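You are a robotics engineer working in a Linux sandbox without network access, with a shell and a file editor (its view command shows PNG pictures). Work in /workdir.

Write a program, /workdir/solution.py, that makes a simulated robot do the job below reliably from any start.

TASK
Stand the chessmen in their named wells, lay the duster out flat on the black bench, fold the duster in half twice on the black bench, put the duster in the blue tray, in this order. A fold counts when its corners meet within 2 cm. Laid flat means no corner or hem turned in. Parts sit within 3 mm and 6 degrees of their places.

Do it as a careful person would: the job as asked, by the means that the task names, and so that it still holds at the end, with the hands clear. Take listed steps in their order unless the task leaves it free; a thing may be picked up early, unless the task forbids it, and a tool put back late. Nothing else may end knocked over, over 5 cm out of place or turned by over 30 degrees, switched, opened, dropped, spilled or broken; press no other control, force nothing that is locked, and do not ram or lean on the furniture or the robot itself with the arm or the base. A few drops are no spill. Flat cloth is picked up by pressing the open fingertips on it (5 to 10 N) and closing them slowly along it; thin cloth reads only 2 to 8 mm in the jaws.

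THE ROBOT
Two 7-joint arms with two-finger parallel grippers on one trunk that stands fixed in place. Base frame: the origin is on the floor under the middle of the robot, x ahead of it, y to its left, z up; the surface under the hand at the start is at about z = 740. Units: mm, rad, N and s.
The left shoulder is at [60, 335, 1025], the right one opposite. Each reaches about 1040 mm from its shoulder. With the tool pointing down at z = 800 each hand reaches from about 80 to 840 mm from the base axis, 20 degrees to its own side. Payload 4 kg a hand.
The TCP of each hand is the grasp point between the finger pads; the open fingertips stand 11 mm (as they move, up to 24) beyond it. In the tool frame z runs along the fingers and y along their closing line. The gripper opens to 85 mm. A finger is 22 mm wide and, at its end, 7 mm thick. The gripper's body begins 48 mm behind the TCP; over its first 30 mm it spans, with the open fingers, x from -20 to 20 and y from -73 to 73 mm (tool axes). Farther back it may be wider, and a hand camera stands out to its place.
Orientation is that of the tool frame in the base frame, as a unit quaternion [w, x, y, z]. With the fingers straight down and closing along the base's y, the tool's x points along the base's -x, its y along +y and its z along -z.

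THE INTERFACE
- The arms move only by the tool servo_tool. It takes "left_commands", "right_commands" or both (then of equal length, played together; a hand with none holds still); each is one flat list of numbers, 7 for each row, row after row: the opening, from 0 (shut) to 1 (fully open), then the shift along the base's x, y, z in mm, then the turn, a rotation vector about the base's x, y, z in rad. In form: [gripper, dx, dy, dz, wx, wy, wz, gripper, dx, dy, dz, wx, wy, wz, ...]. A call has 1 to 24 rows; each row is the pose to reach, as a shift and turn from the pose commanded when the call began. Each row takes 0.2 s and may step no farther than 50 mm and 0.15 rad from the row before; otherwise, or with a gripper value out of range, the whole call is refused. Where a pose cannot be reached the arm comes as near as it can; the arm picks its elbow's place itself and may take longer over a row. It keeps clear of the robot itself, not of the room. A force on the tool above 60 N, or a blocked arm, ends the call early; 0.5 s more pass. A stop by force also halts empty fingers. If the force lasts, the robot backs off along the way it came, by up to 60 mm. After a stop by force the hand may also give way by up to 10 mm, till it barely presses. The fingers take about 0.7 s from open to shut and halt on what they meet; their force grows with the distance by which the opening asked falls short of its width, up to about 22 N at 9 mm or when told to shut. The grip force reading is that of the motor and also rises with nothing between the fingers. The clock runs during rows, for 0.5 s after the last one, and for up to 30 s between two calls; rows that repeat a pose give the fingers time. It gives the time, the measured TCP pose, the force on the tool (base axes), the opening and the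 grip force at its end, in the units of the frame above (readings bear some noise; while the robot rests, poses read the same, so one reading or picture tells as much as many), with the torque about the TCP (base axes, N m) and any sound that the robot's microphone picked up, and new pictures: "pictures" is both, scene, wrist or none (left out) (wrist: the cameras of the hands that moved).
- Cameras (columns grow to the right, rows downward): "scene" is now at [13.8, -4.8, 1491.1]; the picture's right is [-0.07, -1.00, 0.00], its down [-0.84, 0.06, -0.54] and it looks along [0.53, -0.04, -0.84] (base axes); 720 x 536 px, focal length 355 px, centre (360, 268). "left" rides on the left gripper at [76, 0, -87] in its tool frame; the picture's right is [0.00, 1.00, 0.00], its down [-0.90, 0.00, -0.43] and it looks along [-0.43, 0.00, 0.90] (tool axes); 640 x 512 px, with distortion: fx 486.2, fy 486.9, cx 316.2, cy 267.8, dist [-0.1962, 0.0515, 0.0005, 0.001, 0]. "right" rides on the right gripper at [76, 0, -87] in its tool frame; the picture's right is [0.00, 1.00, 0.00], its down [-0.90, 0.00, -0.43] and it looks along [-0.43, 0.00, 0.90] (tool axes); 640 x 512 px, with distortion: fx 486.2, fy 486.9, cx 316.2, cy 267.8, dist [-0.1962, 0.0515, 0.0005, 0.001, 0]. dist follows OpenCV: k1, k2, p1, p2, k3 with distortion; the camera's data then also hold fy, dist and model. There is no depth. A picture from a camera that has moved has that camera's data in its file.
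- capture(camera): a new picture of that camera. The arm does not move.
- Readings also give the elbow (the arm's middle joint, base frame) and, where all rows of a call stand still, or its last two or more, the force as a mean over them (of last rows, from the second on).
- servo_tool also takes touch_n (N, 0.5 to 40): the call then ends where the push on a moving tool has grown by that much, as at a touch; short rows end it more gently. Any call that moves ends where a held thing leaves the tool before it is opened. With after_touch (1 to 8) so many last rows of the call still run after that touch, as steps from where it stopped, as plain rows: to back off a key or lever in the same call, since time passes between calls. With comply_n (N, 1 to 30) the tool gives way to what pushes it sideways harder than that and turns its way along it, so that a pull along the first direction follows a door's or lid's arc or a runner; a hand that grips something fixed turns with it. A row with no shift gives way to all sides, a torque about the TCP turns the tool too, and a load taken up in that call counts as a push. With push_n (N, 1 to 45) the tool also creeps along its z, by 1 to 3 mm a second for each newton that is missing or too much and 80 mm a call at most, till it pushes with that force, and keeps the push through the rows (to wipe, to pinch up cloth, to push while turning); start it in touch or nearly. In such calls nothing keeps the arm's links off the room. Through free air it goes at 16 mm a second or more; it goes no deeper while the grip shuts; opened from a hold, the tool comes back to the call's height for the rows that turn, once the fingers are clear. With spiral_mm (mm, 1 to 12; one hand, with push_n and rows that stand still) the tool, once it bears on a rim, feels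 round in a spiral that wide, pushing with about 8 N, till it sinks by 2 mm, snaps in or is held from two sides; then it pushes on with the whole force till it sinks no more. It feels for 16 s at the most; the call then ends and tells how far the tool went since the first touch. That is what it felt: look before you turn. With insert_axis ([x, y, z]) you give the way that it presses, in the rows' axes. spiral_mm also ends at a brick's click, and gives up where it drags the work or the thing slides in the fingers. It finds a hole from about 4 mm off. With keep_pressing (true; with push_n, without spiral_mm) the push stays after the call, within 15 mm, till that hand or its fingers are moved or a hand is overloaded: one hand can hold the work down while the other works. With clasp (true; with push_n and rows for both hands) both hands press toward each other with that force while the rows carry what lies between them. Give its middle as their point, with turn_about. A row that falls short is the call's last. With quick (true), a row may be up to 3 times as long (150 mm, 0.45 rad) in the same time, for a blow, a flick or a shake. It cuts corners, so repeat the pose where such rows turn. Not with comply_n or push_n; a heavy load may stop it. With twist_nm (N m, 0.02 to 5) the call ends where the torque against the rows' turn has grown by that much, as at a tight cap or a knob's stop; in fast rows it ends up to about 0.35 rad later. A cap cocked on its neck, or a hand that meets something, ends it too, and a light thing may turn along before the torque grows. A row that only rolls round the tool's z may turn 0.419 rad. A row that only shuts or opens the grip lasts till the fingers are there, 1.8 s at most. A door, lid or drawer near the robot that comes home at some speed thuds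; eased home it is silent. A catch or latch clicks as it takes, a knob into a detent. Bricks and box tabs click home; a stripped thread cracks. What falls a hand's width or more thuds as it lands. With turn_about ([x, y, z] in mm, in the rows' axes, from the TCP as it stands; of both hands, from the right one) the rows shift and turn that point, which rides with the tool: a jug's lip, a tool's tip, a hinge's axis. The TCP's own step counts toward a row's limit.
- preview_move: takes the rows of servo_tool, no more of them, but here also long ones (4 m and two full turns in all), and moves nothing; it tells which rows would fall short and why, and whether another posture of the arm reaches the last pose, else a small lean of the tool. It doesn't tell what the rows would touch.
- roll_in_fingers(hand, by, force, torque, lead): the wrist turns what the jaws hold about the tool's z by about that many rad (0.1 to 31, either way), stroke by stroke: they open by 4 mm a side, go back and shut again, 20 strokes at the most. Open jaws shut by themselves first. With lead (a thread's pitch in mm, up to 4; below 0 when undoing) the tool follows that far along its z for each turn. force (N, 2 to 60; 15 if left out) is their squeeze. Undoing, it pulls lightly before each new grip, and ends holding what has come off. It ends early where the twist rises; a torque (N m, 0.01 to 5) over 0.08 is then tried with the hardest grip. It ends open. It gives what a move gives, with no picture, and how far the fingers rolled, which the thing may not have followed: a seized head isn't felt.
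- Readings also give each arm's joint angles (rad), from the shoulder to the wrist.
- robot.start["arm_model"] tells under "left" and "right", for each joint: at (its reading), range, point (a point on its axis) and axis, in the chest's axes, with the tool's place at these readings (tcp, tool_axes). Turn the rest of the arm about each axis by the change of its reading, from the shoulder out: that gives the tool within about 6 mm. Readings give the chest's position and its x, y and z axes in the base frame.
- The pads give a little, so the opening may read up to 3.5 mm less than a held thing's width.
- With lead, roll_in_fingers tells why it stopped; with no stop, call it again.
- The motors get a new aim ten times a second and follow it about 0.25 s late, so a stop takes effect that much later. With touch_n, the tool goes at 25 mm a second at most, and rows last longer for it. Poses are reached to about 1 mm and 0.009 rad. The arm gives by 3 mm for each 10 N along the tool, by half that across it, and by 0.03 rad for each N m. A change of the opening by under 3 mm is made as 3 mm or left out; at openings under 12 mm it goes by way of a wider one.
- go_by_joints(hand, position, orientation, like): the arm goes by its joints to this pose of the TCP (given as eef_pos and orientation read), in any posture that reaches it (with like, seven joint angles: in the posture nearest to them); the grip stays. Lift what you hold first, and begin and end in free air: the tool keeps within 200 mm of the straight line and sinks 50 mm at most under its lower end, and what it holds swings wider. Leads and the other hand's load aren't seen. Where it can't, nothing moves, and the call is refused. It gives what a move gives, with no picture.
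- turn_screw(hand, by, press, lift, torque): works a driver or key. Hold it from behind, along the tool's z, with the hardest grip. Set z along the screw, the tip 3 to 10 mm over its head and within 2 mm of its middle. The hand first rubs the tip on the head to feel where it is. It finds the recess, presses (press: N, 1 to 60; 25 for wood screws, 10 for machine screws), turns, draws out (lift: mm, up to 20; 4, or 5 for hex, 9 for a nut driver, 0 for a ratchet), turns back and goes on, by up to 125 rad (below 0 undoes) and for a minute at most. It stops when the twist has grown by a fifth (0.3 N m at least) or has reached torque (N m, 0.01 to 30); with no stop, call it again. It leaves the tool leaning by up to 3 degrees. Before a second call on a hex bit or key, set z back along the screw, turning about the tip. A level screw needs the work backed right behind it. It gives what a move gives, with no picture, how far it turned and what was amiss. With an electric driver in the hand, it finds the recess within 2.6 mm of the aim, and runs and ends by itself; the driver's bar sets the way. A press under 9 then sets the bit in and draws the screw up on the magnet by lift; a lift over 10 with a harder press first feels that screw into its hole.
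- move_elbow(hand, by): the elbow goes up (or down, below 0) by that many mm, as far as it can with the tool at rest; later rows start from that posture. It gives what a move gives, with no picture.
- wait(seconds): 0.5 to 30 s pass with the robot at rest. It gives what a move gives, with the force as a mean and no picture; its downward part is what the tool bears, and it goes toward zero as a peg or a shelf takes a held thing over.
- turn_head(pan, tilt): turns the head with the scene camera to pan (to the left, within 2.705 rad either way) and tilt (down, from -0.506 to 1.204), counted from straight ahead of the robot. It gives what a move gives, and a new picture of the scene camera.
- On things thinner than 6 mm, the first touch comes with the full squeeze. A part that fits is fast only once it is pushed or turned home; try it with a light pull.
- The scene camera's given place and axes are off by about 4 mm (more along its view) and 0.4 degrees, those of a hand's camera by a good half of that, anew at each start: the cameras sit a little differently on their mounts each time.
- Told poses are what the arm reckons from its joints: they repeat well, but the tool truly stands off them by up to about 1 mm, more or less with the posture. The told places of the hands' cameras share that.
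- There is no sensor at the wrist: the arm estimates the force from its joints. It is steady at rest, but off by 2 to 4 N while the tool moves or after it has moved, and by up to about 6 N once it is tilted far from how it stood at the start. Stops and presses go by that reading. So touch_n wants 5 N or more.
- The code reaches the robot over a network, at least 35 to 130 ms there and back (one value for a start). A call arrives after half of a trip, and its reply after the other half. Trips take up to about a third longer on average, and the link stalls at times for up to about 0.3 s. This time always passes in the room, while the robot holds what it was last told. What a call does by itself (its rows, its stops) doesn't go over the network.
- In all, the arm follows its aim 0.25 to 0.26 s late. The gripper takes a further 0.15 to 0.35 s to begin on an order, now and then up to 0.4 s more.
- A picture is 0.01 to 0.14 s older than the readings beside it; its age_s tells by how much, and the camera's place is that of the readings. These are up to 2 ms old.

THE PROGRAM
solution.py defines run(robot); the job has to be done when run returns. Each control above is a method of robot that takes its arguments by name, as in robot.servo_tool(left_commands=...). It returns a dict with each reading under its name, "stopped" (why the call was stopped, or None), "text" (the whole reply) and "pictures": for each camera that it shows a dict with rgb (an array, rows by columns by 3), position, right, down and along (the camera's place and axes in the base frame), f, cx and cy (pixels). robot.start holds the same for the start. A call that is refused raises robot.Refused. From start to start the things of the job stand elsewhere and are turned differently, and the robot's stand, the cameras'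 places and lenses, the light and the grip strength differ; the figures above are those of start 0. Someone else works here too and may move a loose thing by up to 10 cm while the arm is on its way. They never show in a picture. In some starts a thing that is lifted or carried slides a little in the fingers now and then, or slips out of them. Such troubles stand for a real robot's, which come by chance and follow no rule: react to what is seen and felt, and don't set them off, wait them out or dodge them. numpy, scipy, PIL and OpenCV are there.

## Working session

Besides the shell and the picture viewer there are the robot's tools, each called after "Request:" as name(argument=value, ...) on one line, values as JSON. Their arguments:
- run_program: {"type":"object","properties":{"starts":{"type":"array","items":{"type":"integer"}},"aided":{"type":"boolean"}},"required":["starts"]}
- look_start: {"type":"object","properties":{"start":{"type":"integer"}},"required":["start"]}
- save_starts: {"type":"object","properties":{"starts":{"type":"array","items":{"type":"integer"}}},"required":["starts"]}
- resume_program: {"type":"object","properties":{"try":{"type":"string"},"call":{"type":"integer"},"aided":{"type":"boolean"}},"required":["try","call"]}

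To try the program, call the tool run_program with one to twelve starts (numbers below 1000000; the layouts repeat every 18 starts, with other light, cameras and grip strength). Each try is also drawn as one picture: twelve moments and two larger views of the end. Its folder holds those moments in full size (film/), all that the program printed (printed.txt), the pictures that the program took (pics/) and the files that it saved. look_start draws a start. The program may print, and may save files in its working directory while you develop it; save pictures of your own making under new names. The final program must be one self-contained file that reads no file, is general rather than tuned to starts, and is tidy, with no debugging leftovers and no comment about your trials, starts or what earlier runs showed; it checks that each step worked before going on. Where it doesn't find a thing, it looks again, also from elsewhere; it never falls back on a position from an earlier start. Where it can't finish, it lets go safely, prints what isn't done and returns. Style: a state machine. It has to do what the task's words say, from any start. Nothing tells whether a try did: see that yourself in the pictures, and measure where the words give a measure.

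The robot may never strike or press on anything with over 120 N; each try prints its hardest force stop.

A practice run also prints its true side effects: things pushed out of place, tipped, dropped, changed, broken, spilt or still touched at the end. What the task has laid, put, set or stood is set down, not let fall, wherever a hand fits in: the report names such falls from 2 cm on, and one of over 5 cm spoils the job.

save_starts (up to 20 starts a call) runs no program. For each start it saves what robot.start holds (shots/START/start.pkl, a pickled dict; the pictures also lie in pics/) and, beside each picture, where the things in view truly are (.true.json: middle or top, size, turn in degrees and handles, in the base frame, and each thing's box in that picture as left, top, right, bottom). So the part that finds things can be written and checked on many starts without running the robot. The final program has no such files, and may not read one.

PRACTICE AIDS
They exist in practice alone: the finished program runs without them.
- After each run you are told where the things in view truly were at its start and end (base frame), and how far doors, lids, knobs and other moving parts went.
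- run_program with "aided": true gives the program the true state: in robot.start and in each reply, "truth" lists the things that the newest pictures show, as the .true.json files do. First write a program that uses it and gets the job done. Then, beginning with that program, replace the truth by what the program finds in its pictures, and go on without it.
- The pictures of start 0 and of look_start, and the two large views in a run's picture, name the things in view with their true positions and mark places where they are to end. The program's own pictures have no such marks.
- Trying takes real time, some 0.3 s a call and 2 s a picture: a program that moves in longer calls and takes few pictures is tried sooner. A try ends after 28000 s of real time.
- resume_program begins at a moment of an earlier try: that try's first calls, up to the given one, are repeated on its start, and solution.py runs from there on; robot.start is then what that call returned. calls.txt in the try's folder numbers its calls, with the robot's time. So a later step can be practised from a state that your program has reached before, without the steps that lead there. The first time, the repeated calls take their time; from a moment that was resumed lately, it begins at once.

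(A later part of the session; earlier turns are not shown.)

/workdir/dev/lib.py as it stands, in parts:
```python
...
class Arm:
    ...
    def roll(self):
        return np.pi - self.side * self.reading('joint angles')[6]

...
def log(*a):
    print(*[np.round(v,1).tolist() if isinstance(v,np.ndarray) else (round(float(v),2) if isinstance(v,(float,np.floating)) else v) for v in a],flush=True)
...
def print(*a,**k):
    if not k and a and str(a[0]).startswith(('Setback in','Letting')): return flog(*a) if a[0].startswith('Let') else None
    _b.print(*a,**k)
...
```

View /workdir/pics/m.png

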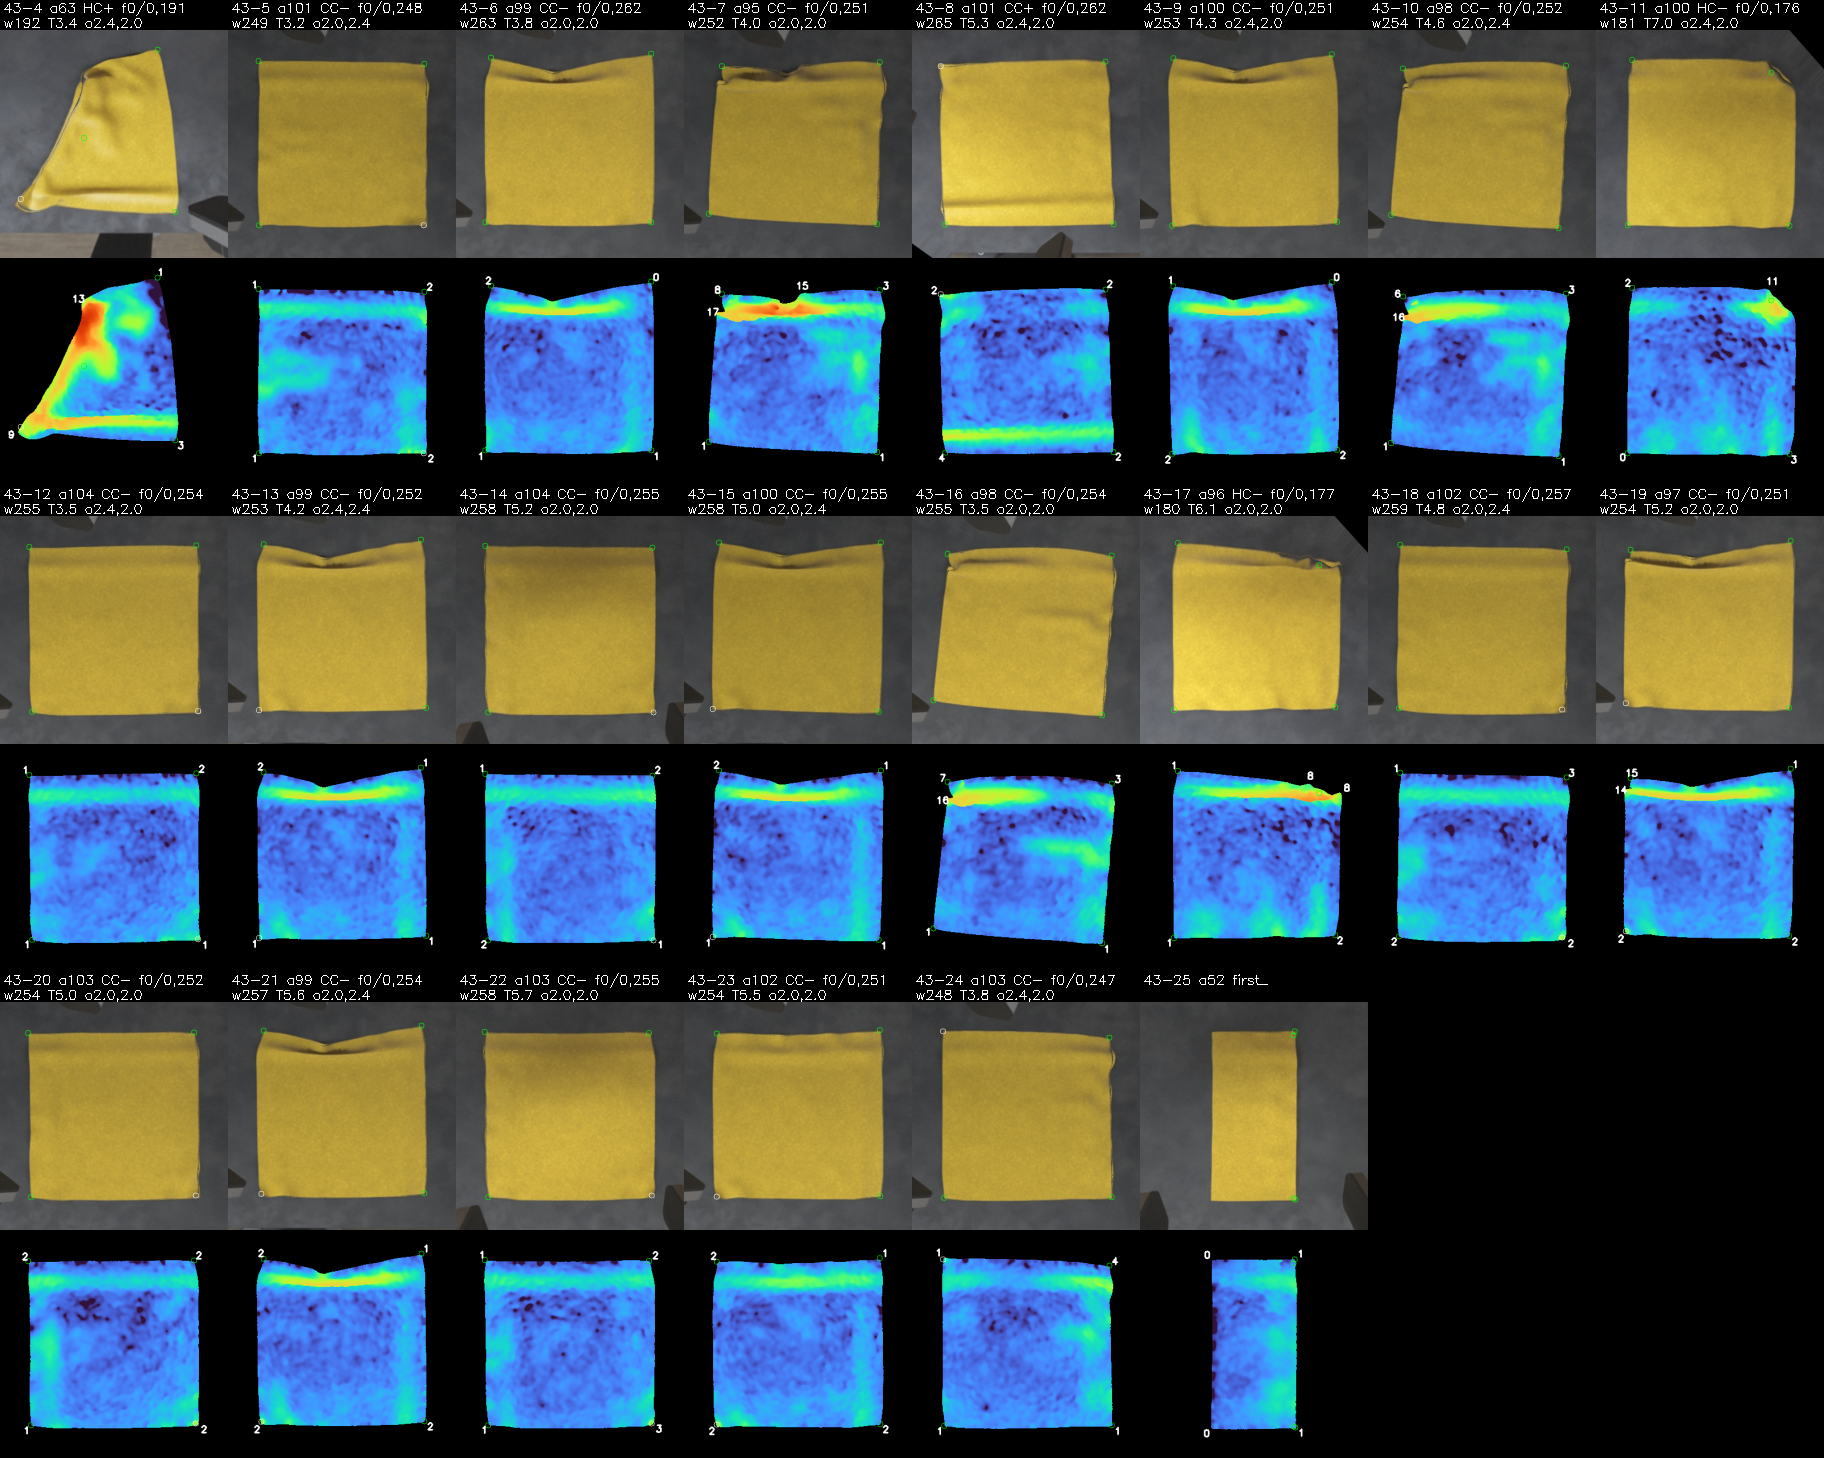

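```bash
cd /workdir && cat > dev/t_near.py <<'E'
import re,sys,glob,json,numpy as np
rows=[]
for f in sorted(sum((glob.glob(f'runs/{r}_start*/log.txt') for r in sys.argv[1].split(',')),[])):
    for l in open(f):
        w=l.split()
        if w and w[0]=='scan' and w[1]!='by':
            m=re.search(r'\[\[.*\]\]',l); C=np.array(json.loads(m.group())) if m else None; n=w[1]; op=w[7]
        if w[:2]==['untidy','0'] and C is not None:
            u=np.array(json.loads(re.search(r'\[.*?\]',l).group()))
            if u.max()<2.2:
                S=np.linalg.norm(C[:,:2]-np.roll(C[:,:2],1,0),axis=1); D=np.linalg.norm(C[:2,:2]-C[2:,:2],axis=1)
                rows.append((u.max(),f'{f[5:8]}_{f[14:-8]}:{n}',u.argmax(),u.tolist(),op,S.round().astype(int).tolist(),D.round().astype(int).tolist(),(C[:,2]-740).astype(int).tolist()))
for r in sorted(rows): print(*r[1:])
E
python3 dev/t_near.py 060,061
```

```text
061_42:7 1 [0.4, 0.51, 0.32, 0.34, 0.32, 0.46, -0.44] 0.99 [293, 292, 293, 295] [417, 413] [1, 1, 4, 4]
061_42:17 5 [0.13, 0.3, 0.33, 0.24, 0.17, 0.53, -0.32] 0.98 [291, 292, 293, 291] [418, 407] [1, 1, 6, 10]
061_33:9 1 [0.53, 0.54, 0.4, 0.54, 0.28, 0.43, -1.47] 1.0 [293, 288, 296, 299] [414, 417] [1, 1, 1, 1]
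061_8:21 3 [0.46, 0.27, 0.38, 0.56, 0.3, 0.45, -1.62] 1.0 [295, 290, 292, 298] [418, 413] [1, 5, 1, 2]
061_23:8 3 [0.25, 0.25, 0.34, 0.59, 0.19, 0.47, -0.6] 1.0 [294, 293, 296, 290] [417, 413] [1, 1, 1, 1]
060_12:7 3 [0.44, 0.38, 0.55, 0.61, 0.41, 0.42, -1.0] 1.0 [292, 292, 293, 291] [415, 411] [4, 6, 5, 1]
060_13:8 3 [0.44, 0.47, 0.45, 0.65, 0.26, 0.46, -0.97] 1.0 [293, 291, 291, 293] [415, 411] [1, 11, 5, 1]
061_8:9 0 [0.65, 0.61, 0.43, 0.63, 0.31, 0.53, -0.74] 1.0 [295, 282, 295, 296] [412, 414] [3, 1, 3, 1]
060_2:21 5 [0.51, 0.49, 0.54, 0.46, 0.39, 0.67, -0.87] 1.0 [294, 286, 296, 294] [411, 417] [1, 3, 1, 1]
061_19:11 0 [0.68, 0.54, 0.46, 0.51, 0.48, 0.46, -1.22] 0.99 [298, 287, 287, 296] [417, 409] [4, 8, 1, 1]
061_46:23 1 [0.49, 0.7, 0.54, 0.68, 0.67, 0.68, -0.12] 1.0 [295, 292, 288, 289] [419, 404] [1, 1, 1, 1]
061_19:26 3 [0.47, 0.44, 0.47, 0.71, 0.42, 0.56, -1.25] 1.0 [296, 285, 290, 297] [420, 405] [5, 15, 1, 1]
060_1:14 3 [0.12, 0.65, 0.61, 0.73, 0.43, 0.68, 0.73] 0.98 [288, 291, 286, 294] [419, 401] [1, 1, 1, 1]
060_3:14 5 [0.21, 0.46, 0.62, 0.71, 0.33, 0.75, -0.02] 0.99 [292, 290, 290, 296] [419, 407] [1, 1, 1, 4]
060_11:5 5 [0.15, 0.62, 0.57, 0.29, 0.27, 0.76, 0.72] 1.0 [294, 286, 295, 296] [415, 413] [1, 1, 4, 1]
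060_17:7 5 [0.4, 0.44, 0.41, 0.48, 0.62, 0.76, -0.85] 1.0 [297, 294, 297, 284] [421, 408] [4, 1, 3, 2]
060_16:14 3 [0.36, 0.43, 0.55, 0.79, 0.43, 0.59, 0.05] 1.0 [295, 289, 287, 288] [415, 404] [1, 5, 2, 1]
061_40:31 3 [0.58, 0.28, 0.5, 0.79, 0.22, 0.41, -1.31] 0.99 [295, 295, 287, 293] [412, 416] [1, 1, 1, 3]
061_42:28 2 [0.43, 0.7, 0.8, 0.67, 0.42, 0.63, 0.33] 0.98 [282, 289, 297, 295] [415, 407] [1, 1, 1, 8]
061_45:8 3 [0.58, 0.29, 0.55, 0.8, 0.43, 0.59, -0.96] 0.99 [289, 291, 298, 292] [418, 409] [1, 1, 1, 1]
060_0:8 3 [0.2, 0.52, 0.58, 0.81, 0.32, 0.77, 0.57] 1.0 [292, 289, 291, 291] [417, 405] [1, 1, 2, 1]
060_14:10 1 [0.41, 0.82, 0.52, 0.55, 0.46, 0.66, -0.29] 1.0 [294, 294, 294, 291] [418, 412] [1, 1, 5, 1]
061_46:10 3 [0.34, 0.19, 0.54, 0.82, 0.29, 0.49, -1.38] 1.0 [293, 295, 294, 290] [416, 413] [1, 1, 5, 2]
060_6:9 3 [0.43, 0.6, 0.56, 0.87, 0.48, 0.56, 0.5] 0.99 [280, 288, 288, 285] [407, 400] [1, 1, 7, 14]
061_19:9 3 [0.45, 0.57, 0.79, 0.89, 0.31, 0.6, 0.36] 1.0 [292, 289, 289, 294] [412, 411] [5, 6, 2, 5]
061_34:7 1 [0.4, 0.89, 0.64, 0.73, 0.38, 0.65, 0.58] 0.98 [287, 290, 296, 292] [412, 412] [1, 1, 1, 1]
060_8:25 6 [0.67, 0.76, 0.5, 0.76, 0.49, 0.76, 0.93] 1.0 [296, 287, 286, 289] [416, 403] [1, 12, 1, 1]
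060_8:14 1 [0.59, 0.95, 0.58, 0.77, 0.42, 0.45, 0.41] 0.99 [290, 296, 292, 283] [409, 412] [1, 1, 1, 1]
061_40:11 3 [0.39, 0.26, 0.6, 0.96, 0.27, 0.5, -1.33] 1.0 [297, 290, 286, 293] [413, 412] [1, 10, 1, 2]
061_43:24 3 [0.69, 0.67, 0.71, 0.96, 0.43, 0.68, -1.12] 0.99 [292, 280, 294, 292] [404, 415] [1, 1, 1, 8]
061_8:35 3 [0.56, 0.79, 0.6, 0.98, 0.31, 0.56, 0.33] 0.98 [296, 291, 283, 292] [409, 413] [2, 3, 6, 1]
061_43:14 3 [0.56, 0.17, 0.62, 1.03, 0.17, 0.52, -1.65] 1.0 [290, 292, 293, 289] [408, 415] [1, 1, 1, 6]
061_19:22 3 [0.4, 0.29, 0.74, 1.08, 0.29, 0.43, -0.89] 0.99 [293, 285, 285, 288] [414, 400] [4, 19, 1, 1]
061_43:23 3 [0.35, 0.64, 0.87, 1.09, 0.1, 0.67, 0.25] 0.98 [286, 286, 291, 287] [404, 409] [1, 1, 1, 12]
061_43:12 3 [0.4, -0.01, 0.71, 1.1, 0.2, 0.46, -1.56] 1.0 [291, 289, 293, 291] [410, 413] [1, 1, 1, 9]
061_46:22 3 [0.27, 0.32, 0.86, 1.1, 0.19, 0.55, 0.38] 0.97 [293, 288, 293, 288] [417, 405] [1, 1, 1, 1]
060_2:18 3 [0.36, 0.14, 0.7, 1.11, 0.13, 0.43, -1.57] 1.0 [293, 295, 293, 287] [413, 413] [1, 6, 1, 1]
061_46:20 2 [0.27, 0.85, 1.12, 1.02, 0.22, 0.79, 0.61] 0.98 [289, 286, 296, 294] [417, 407] [1, 1, 1, 1]
061_46:9 3 [0.59, 0.4, 1.08, 1.12, 0.31, 0.87, -0.25] 1.0 [291, 291, 297, 283] [412, 410] [1, 1, 10, 3]
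061_19:23 3 [0.53, 0.38, 0.82, 1.13, 0.32, 0.52, -0.2] 0.99 [296, 283, 285, 291] [416, 401] [3, 18, 1, 1]
061_43:20 3 [0.22, 0.12, 0.76, 1.14, 0.06, 0.52, -0.74] 0.99 [289, 288, 291, 286] [407, 409] [1, 1, 1, 12]
060_13:7 3 [0.54, 0.5, 0.84, 1.18, 0.22, 0.61, -1.03] 0.99 [287, 282, 294, 293] [409, 409] [1, 10, 2, 1]
061_43:18 3 [0.29, 0.3, 0.76, 1.19, 0.16, 0.47, -0.19] 1.0 [286, 287, 292, 281] [405, 405] [1, 1, 1, 13]
061_43:22 3 [0.44, 0.2, 0.87, 1.21, 0.11, 0.46, -0.56] 0.99 [287, 290, 288, 285] [403, 410] [1, 1, 1, 12]
060_2:17 3 [0.44, 0.24, 0.88, 1.24, 0.28, 0.45, -0.5] 1.0 [293, 292, 289, 288] [412, 409] [1, 5, 1, 1]
061_19:24 3 [0.44, 0.56, 0.79, 1.29, 0.28, 0.5, -0.55] 0.99 [294, 284, 287, 294] [415, 404] [7, 19, 1, 1]
060_1:11 3 [0.52, 0.96, 0.89, 1.33, 0.52, 0.7, 0.66] 0.99 [279, 290, 297, 290] [405, 413] [1, 1, 1, 1]
061_43:8 6 [0.6, 0.95, 0.68, 1.02, 0.31, 1.03, 1.34] 0.99 [289, 285, 295, 278] [401, 411] [1, 1, 1, 9]
061_19:25 1 [0.5, 1.39, 0.79, 1.06, 0.85, 1.19, 0.76] 0.99 [297, 272, 293, 292] [417, 399] [7, 7, 1, 1]
061_19:8 6 [0.55, 0.66, 0.76, 0.82, 0.65, 0.58, 1.44] 1.0 [284, 291, 297, 287] [421, 398] [5, 7, 3, 15]
061_42:6 6 [0.75, 0.66, 0.66, 0.75, 0.55, 0.7, 1.47] 0.98 [287, 288, 295, 286] [416, 402] [1, 1, 4, 4]
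060_16:11 6 [0.37, 1.3, 0.74, 0.85, 0.3, 1.07, 1.61] 0.99 [287, 284, 290, 293] [407, 409] [1, 6, 3, 1]
061_43:5 6 [0.13, 0.76, 0.49, 0.79, 0.12, 0.51, 1.63] 0.97 [289, 288, 291, 283] [405, 409] [1, 1, 1, 7]
061_46:8 6 [0.18, 0.72, 1.49, 1.17, 0.21, 0.72, 1.64] 0.97 [292, 285, 293, 285] [413, 404] [1, 1, 2, 3]
061_46:19 6 [0.1, 1.25, 1.22, 1.02, 0.33, 0.87, 1.65] 0.97 [288, 286, 297, 293] [415, 408] [1, 1, 1, 1]
061_40:10 6 [0.26, 0.66, 0.62, 1.05, 0.38, 0.56, 1.69] 0.99 [291, 287, 284, 293] [409, 408] [3, 9, 1, 2]
061_0:26 1 [0.71, 1.78, 0.63, 0.96, 0.7, 1.06, 1.4] 0.97 [294, 289, 271, 294] [403, 409] [1, 1, 1, 10]
060_2:16 6 [0.73, 1.66, 1.51, 1.19, 1.07, 1.09, 1.79] 0.98 [291, 290, 273, 285] [413, 392] [1, 4, 1, 3]
061_19:21 6 [0.53, 1.0, 0.9, 1.39, 0.63, 0.73, 1.85] 0.99 [292, 278, 271, 293] [410, 392] [8, 20, 1, 1]
060_3:12 6 [0.12, 0.59, 0.74, 0.94, 0.24, 0.43, 1.94] 0.97 [288, 291, 290, 285] [409, 407] [1, 1, 1, 12]
060_1:8 6 [-0.12, 0.39, 1.14, 1.67, 0.41, 0.82, 2.0] 0.99 [271, 292, 290, 286] [418, 387] [1, 1, 1, 1]
060_1:13 3 [0.54, 1.05, 1.37, 2.03, 0.71, 1.21, 0.02] 0.98 [279, 295, 296, 264] [417, 383] [1, 1, 1, 1]
060_16:12 6 [0.11, 0.73, 0.88, 1.05, 0.08, 0.9, 2.12] 0.96 [292, 286, 280, 291] [405, 408] [1, 5, 3, 1]
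060_1:9 3 [-0.04, 0.32, 1.4, 2.12, 0.42, 0.87, 1.11] 0.99 [271, 292, 290, 286] [418, 387] [1, 1, 1, 1]
061_42:27 6 [0.34, 1.47, 1.09, 0.88, 0.49, 0.7, 2.13] 0.98 [272, 291, 297, 295] [412, 404] [1, 1, 1, 8]
```

```bash
cd /workdir && python3 dev/seq2.py 061_start0:2-18 061_start40:14-28 && cp pics/m.png pics/a.png; python3 dev/seq2.py 061_start30:1-30 && cp pics/m.png pics/b.png
```

```text
(no output)
```

View /workdir/pics/a.png

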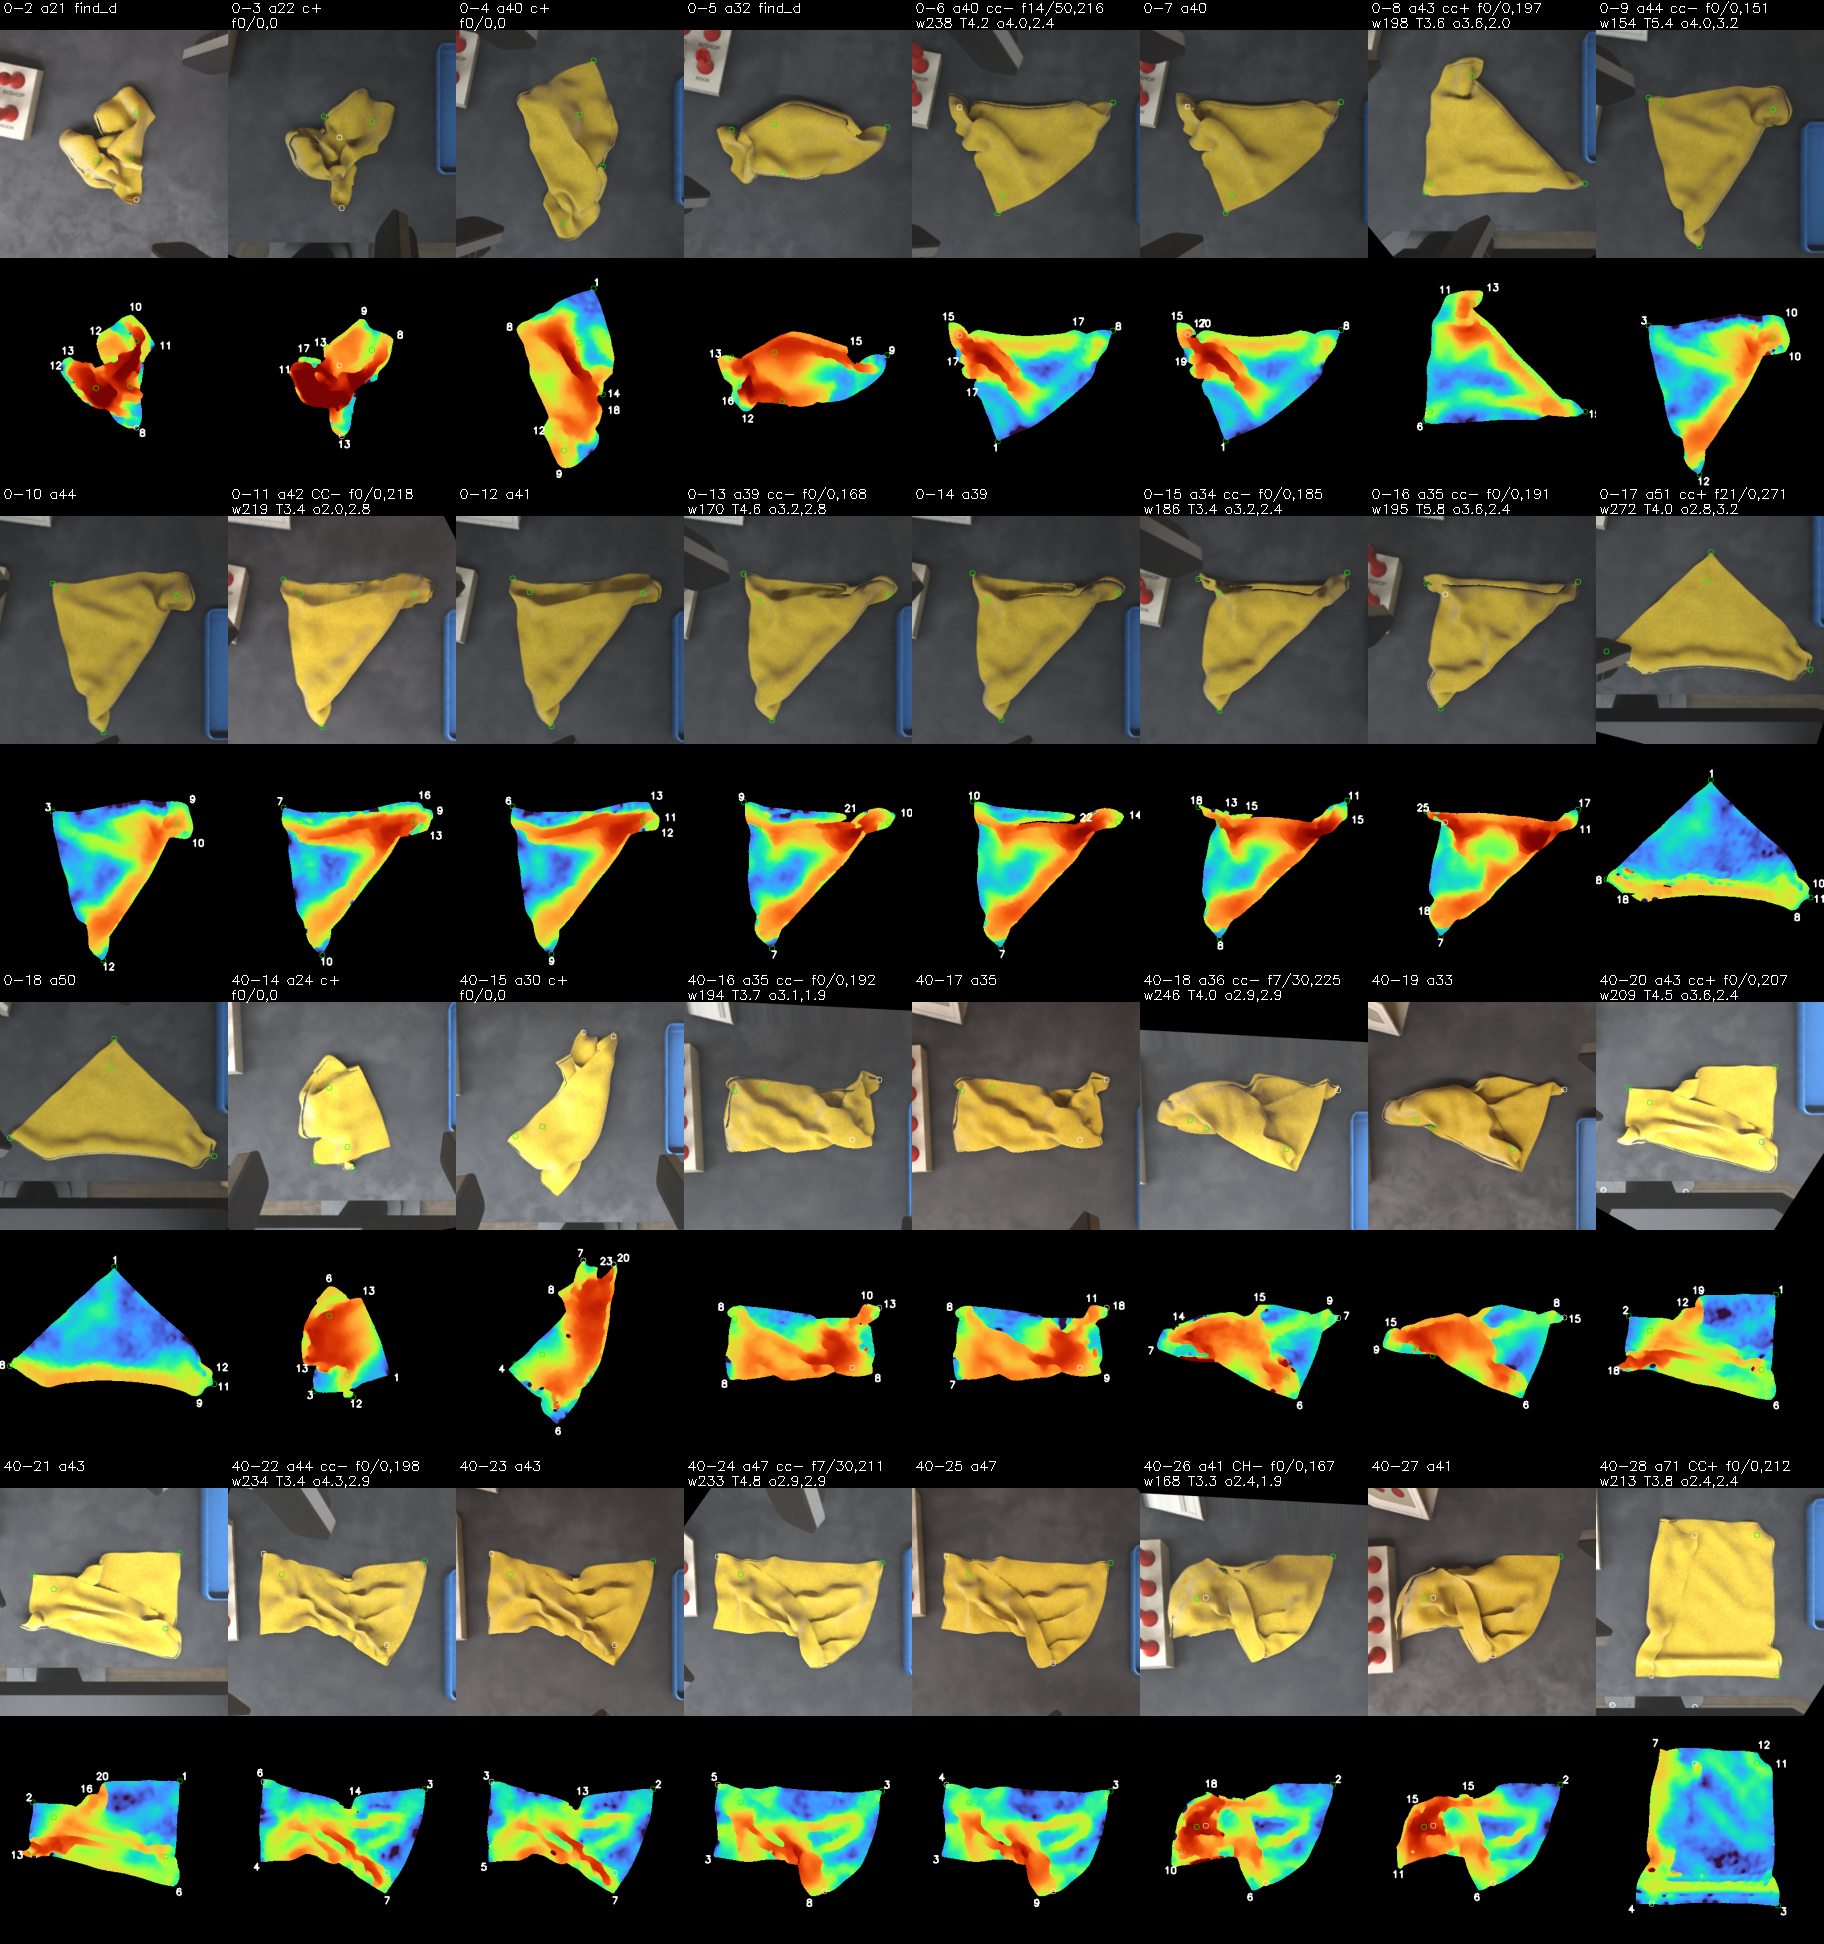

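```bash
cd /workdir && cat > dev/t_gain.py <<'E'
import re,sys,glob,json,numpy as np
rows=[]
for f in sorted(sum((glob.glob(f'runs/{r}_start*/log.txt') for r in sys.argv[1].split(',')),[])):
    T={}
    for l in open(f[:-7]+'trace.txt'):
        w=l.split()
        if 'push_n=5.0' in l:
            p=l.split('|'); T[float(w[1])]=[np.array(q.split()[1:4],float) for q in p[1:3]]
    seq=[]; area=None; cur=None; t=0; last=None
    for l in open(f):
        w=l.split()
        if not w: continue
        if w[0]=='STATE':
            t0,t=t,float(w[3])
            if cur and 'rel' not in cur:
                ts=[k for k in T if t0<k<=t]; cur['rel']=[p[:2] for p in T[max(ts)] if p[2]<800] if ts else []
        if w[0]=='scan' and w[1]!='by':
            area=float(w[3])
            if cur: cur['after']=area
        if w[0]=='STATE' and w[1] not in('examine',): 
            if cur and 'after' in cur: seq.append(cur)
            last=cur; cur=None
        if w[0]=='spread':
            P=[np.array(eval(x)) for x in re.findall(r'\((\[.*?\]),',l)]; D=[float(x) for x in re.findall(r'\], ([0-9.]+)\)',l)]
            same=sum(any(np.linalg.norm(p-q)<75 for q in last.get('rel',[])) for p in P) if last else 0
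            cur=dict(run=f[5:8]+'_'+f[14:-8],kind=w[3],cost=float(w[1]),before=area,same=same,D=D,o=[])
        if w[0]=='stretched' and cur: cur['o']=[float(w[3]),float(w[4])]; cur['w']=float(w[1])
        if w[0]=='pinched' and cur and len(cur['D'])==1: cur['o']=[float(w[-1])]
    for i,c in enumerate(seq):
        k=next((j for j in range(i,len(seq)) if seq[j]['after']>=.9),None); c['togo']=None if k is None else k-i
        rows.append(c)
R=[r for r in rows if r['before']<.7]
def show(name,S):
    if S: g=[r['togo'] for r in S if r['togo'] is not None]; print(f'{name:34} n={len(S):3} before {np.mean([r["before"] for r in S]):.2f} after {np.mean([r["after"] for r in S]):.2f} med {np.median([r["after"] for r in S]):.2f} P(>.6) {np.mean([r["after"]>.6 for r in S]):.2f} togo {np.mean(g) if g else -1:.1f} ({len(g)})')
kind=lambda r:{'ch':'hc','CH':'HC'}.get(r['kind'][:-1],r['kind'][:-1])
for k in sorted({kind(r) for r in R}):
    for s in (0,1,2): show(f'{k} same={s}',[r for r in R if kind(r)==k and r['same']==s])
for s in '+-': show('cc'+s,[r for r in R if r['kind']=='cc'+s]); show('H'+s,[r for r in R if r['kind'][0].isupper() and r['kind'][-1]==s]); show('c'+s,[r for r in R if r['kind']=='c'+s])
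for lo,hi in ((0,2.5),(2.5,3.1),(3.1,9)): show(f'two hands max o {lo}',[r for r in R if len(r['o'])==2 and lo<max(r['o'])<=hi]); show(f'one hand o {lo}',[r for r in R if len(r['o'])==1 and lo<max(r['o'])<=hi])
for lo,hi in ((-9,4),(4,7),(7,10),(10,13),(13,30)): show(f'cc cost {lo}',[r for r in R if kind(r)=='cc' and lo<r['cost']<=hi])
for lo,hi in ((0,3),(3,6),(6,9),(9,30)): show(f'c doubt {lo}',[r for r in R if kind(r)=='c' and lo<r['D'][0]<=hi])
for lo,hi in ((0,175),(175,200),(200,230),(230,400)): show(f'cc width {lo}',[r for r in R if kind(r)=='cc' and lo<r.get('w',0)<=hi])
E
python3 dev/t_gain.py 054,060,061
```

```text
CC same=0                          n= 10 before 0.55 after 0.82 med 0.93 P(>.6) 0.80 togo 1.2 (8)
CC same=1                          n= 11 before 0.51 after 0.83 med 0.86 P(>.6) 0.91 togo 0.9 (10)
CC same=2                          n=  2 before 0.42 after 0.61 med 0.61 P(>.6) 0.50 togo 5.0 (2)
HC same=0                          n= 17 before 0.47 after 0.67 med 0.68 P(>.6) 0.59 togo 2.3 (17)
HC same=1                          n= 19 before 0.49 after 0.69 med 0.76 P(>.6) 0.63 togo 1.9 (19)
HC same=2                          n=  4 before 0.47 after 0.61 med 0.55 P(>.6) 0.25 togo 2.2 (4)
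HH same=0                          n=  1 before 0.59 after 1.02 med 1.02 P(>.6) 1.00 togo 0.0 (1)
HH same=1                          n=  2 before 0.44 after 0.84 med 0.84 P(>.6) 1.00 togo 0.0 (1)
c same=0                           n= 45 before 0.24 after 0.31 med 0.31 P(>.6) 0.00 togo 4.7 (34)
c same=1                           n=  7 before 0.27 after 0.32 med 0.30 P(>.6) 0.00 togo 4.3 (3)
cc same=0                          n= 33 before 0.27 after 0.41 med 0.35 P(>.6) 0.06 togo 3.2 (33)
cc same=1                          n= 60 before 0.37 after 0.52 med 0.46 P(>.6) 0.27 togo 3.0 (55)
cc same=2                          n= 11 before 0.33 after 0.42 med 0.35 P(>.6) 0.09 togo 3.5 (11)
h same=0                           n=  1 before 0.19 after 0.34 med 0.34 P(>.6) 0.00 togo 4.0 (1)
hh same=1                          n=  1 before 0.48 after 0.48 med 0.48 P(>.6) 0.00 togo 3.0 (1)
cc+                                n= 36 before 0.34 after 0.49 med 0.46 P(>.6) 0.22 togo 2.8 (34)
H+                                 n= 37 before 0.50 after 0.71 med 0.75 P(>.6) 0.68 togo 1.8 (35)
c+                                 n= 52 before 0.24 after 0.31 med 0.31 P(>.6) 0.00 togo 4.7 (37)
cc-                                n= 68 before 0.33 after 0.47 med 0.41 P(>.6) 0.16 togo 3.3 (65)
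H-                                 n= 29 before 0.49 after 0.76 med 0.82 P(>.6) 0.69 togo 1.9 (27)
two hands max o 0                  n= 58 before 0.50 after 0.76 med 0.81 P(>.6) 0.74 togo 1.6 (54)
one hand o 0                       n= 26 before 0.27 after 0.36 med 0.34 P(>.6) 0.00 togo 4.2 (18)
two hands max o 2.5                n= 31 before 0.40 after 0.59 med 0.53 P(>.6) 0.39 togo 2.3 (30)
one hand o 2.5                     n= 16 before 0.22 after 0.26 med 0.26 P(>.6) 0.00 togo 5.4 (10)
two hands max o 3.1                n= 69 before 0.32 after 0.41 med 0.39 P(>.6) 0.07 togo 3.7 (66)
one hand o 3.1                     n=  8 before 0.20 after 0.25 med 0.23 P(>.6) 0.00 togo 5.7 (7)
cc cost -9                         n=  1 before 0.43 after 0.43 med 0.43 P(>.6) 0.00 togo 5.0 (1)
cc cost 4                          n=  6 before 0.41 after 0.67 med 0.70 P(>.6) 0.67 togo 1.7 (6)
cc cost 7                          n= 27 before 0.38 after 0.51 med 0.47 P(>.6) 0.19 togo 3.0 (25)
cc cost 10                         n= 23 before 0.31 after 0.44 med 0.41 P(>.6) 0.09 togo 4.0 (21)
cc cost 13                         n= 47 before 0.31 after 0.45 med 0.37 P(>.6) 0.17 togo 2.9 (46)
c doubt 0                          n= 23 before 0.28 after 0.32 med 0.31 P(>.6) 0.00 togo 4.4 (17)
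c doubt 3                          n=  7 before 0.24 after 0.32 med 0.29 P(>.6) 0.00 togo 3.3 (3)
c doubt 6                          n= 13 before 0.20 after 0.29 med 0.28 P(>.6) 0.00 togo 6.2 (11)
c doubt 9                          n=  9 before 0.21 after 0.32 med 0.32 P(>.6) 0.00 togo 3.5 (6)
cc width 0                         n= 16 before 0.28 after 0.34 med 0.34 P(>.6) 0.00 togo 3.8 (16)
cc width 175                       n= 35 before 0.34 after 0.49 med 0.42 P(>.6) 0.26 togo 3.1 (34)
cc width 200                       n= 29 before 0.33 after 0.54 med 0.47 P(>.6) 0.31 togo 2.2 (27)
cc width 230                       n= 24 before 0.37 after 0.47 med 0.46 P(>.6) 0.04 togo 3.9 (22)
```

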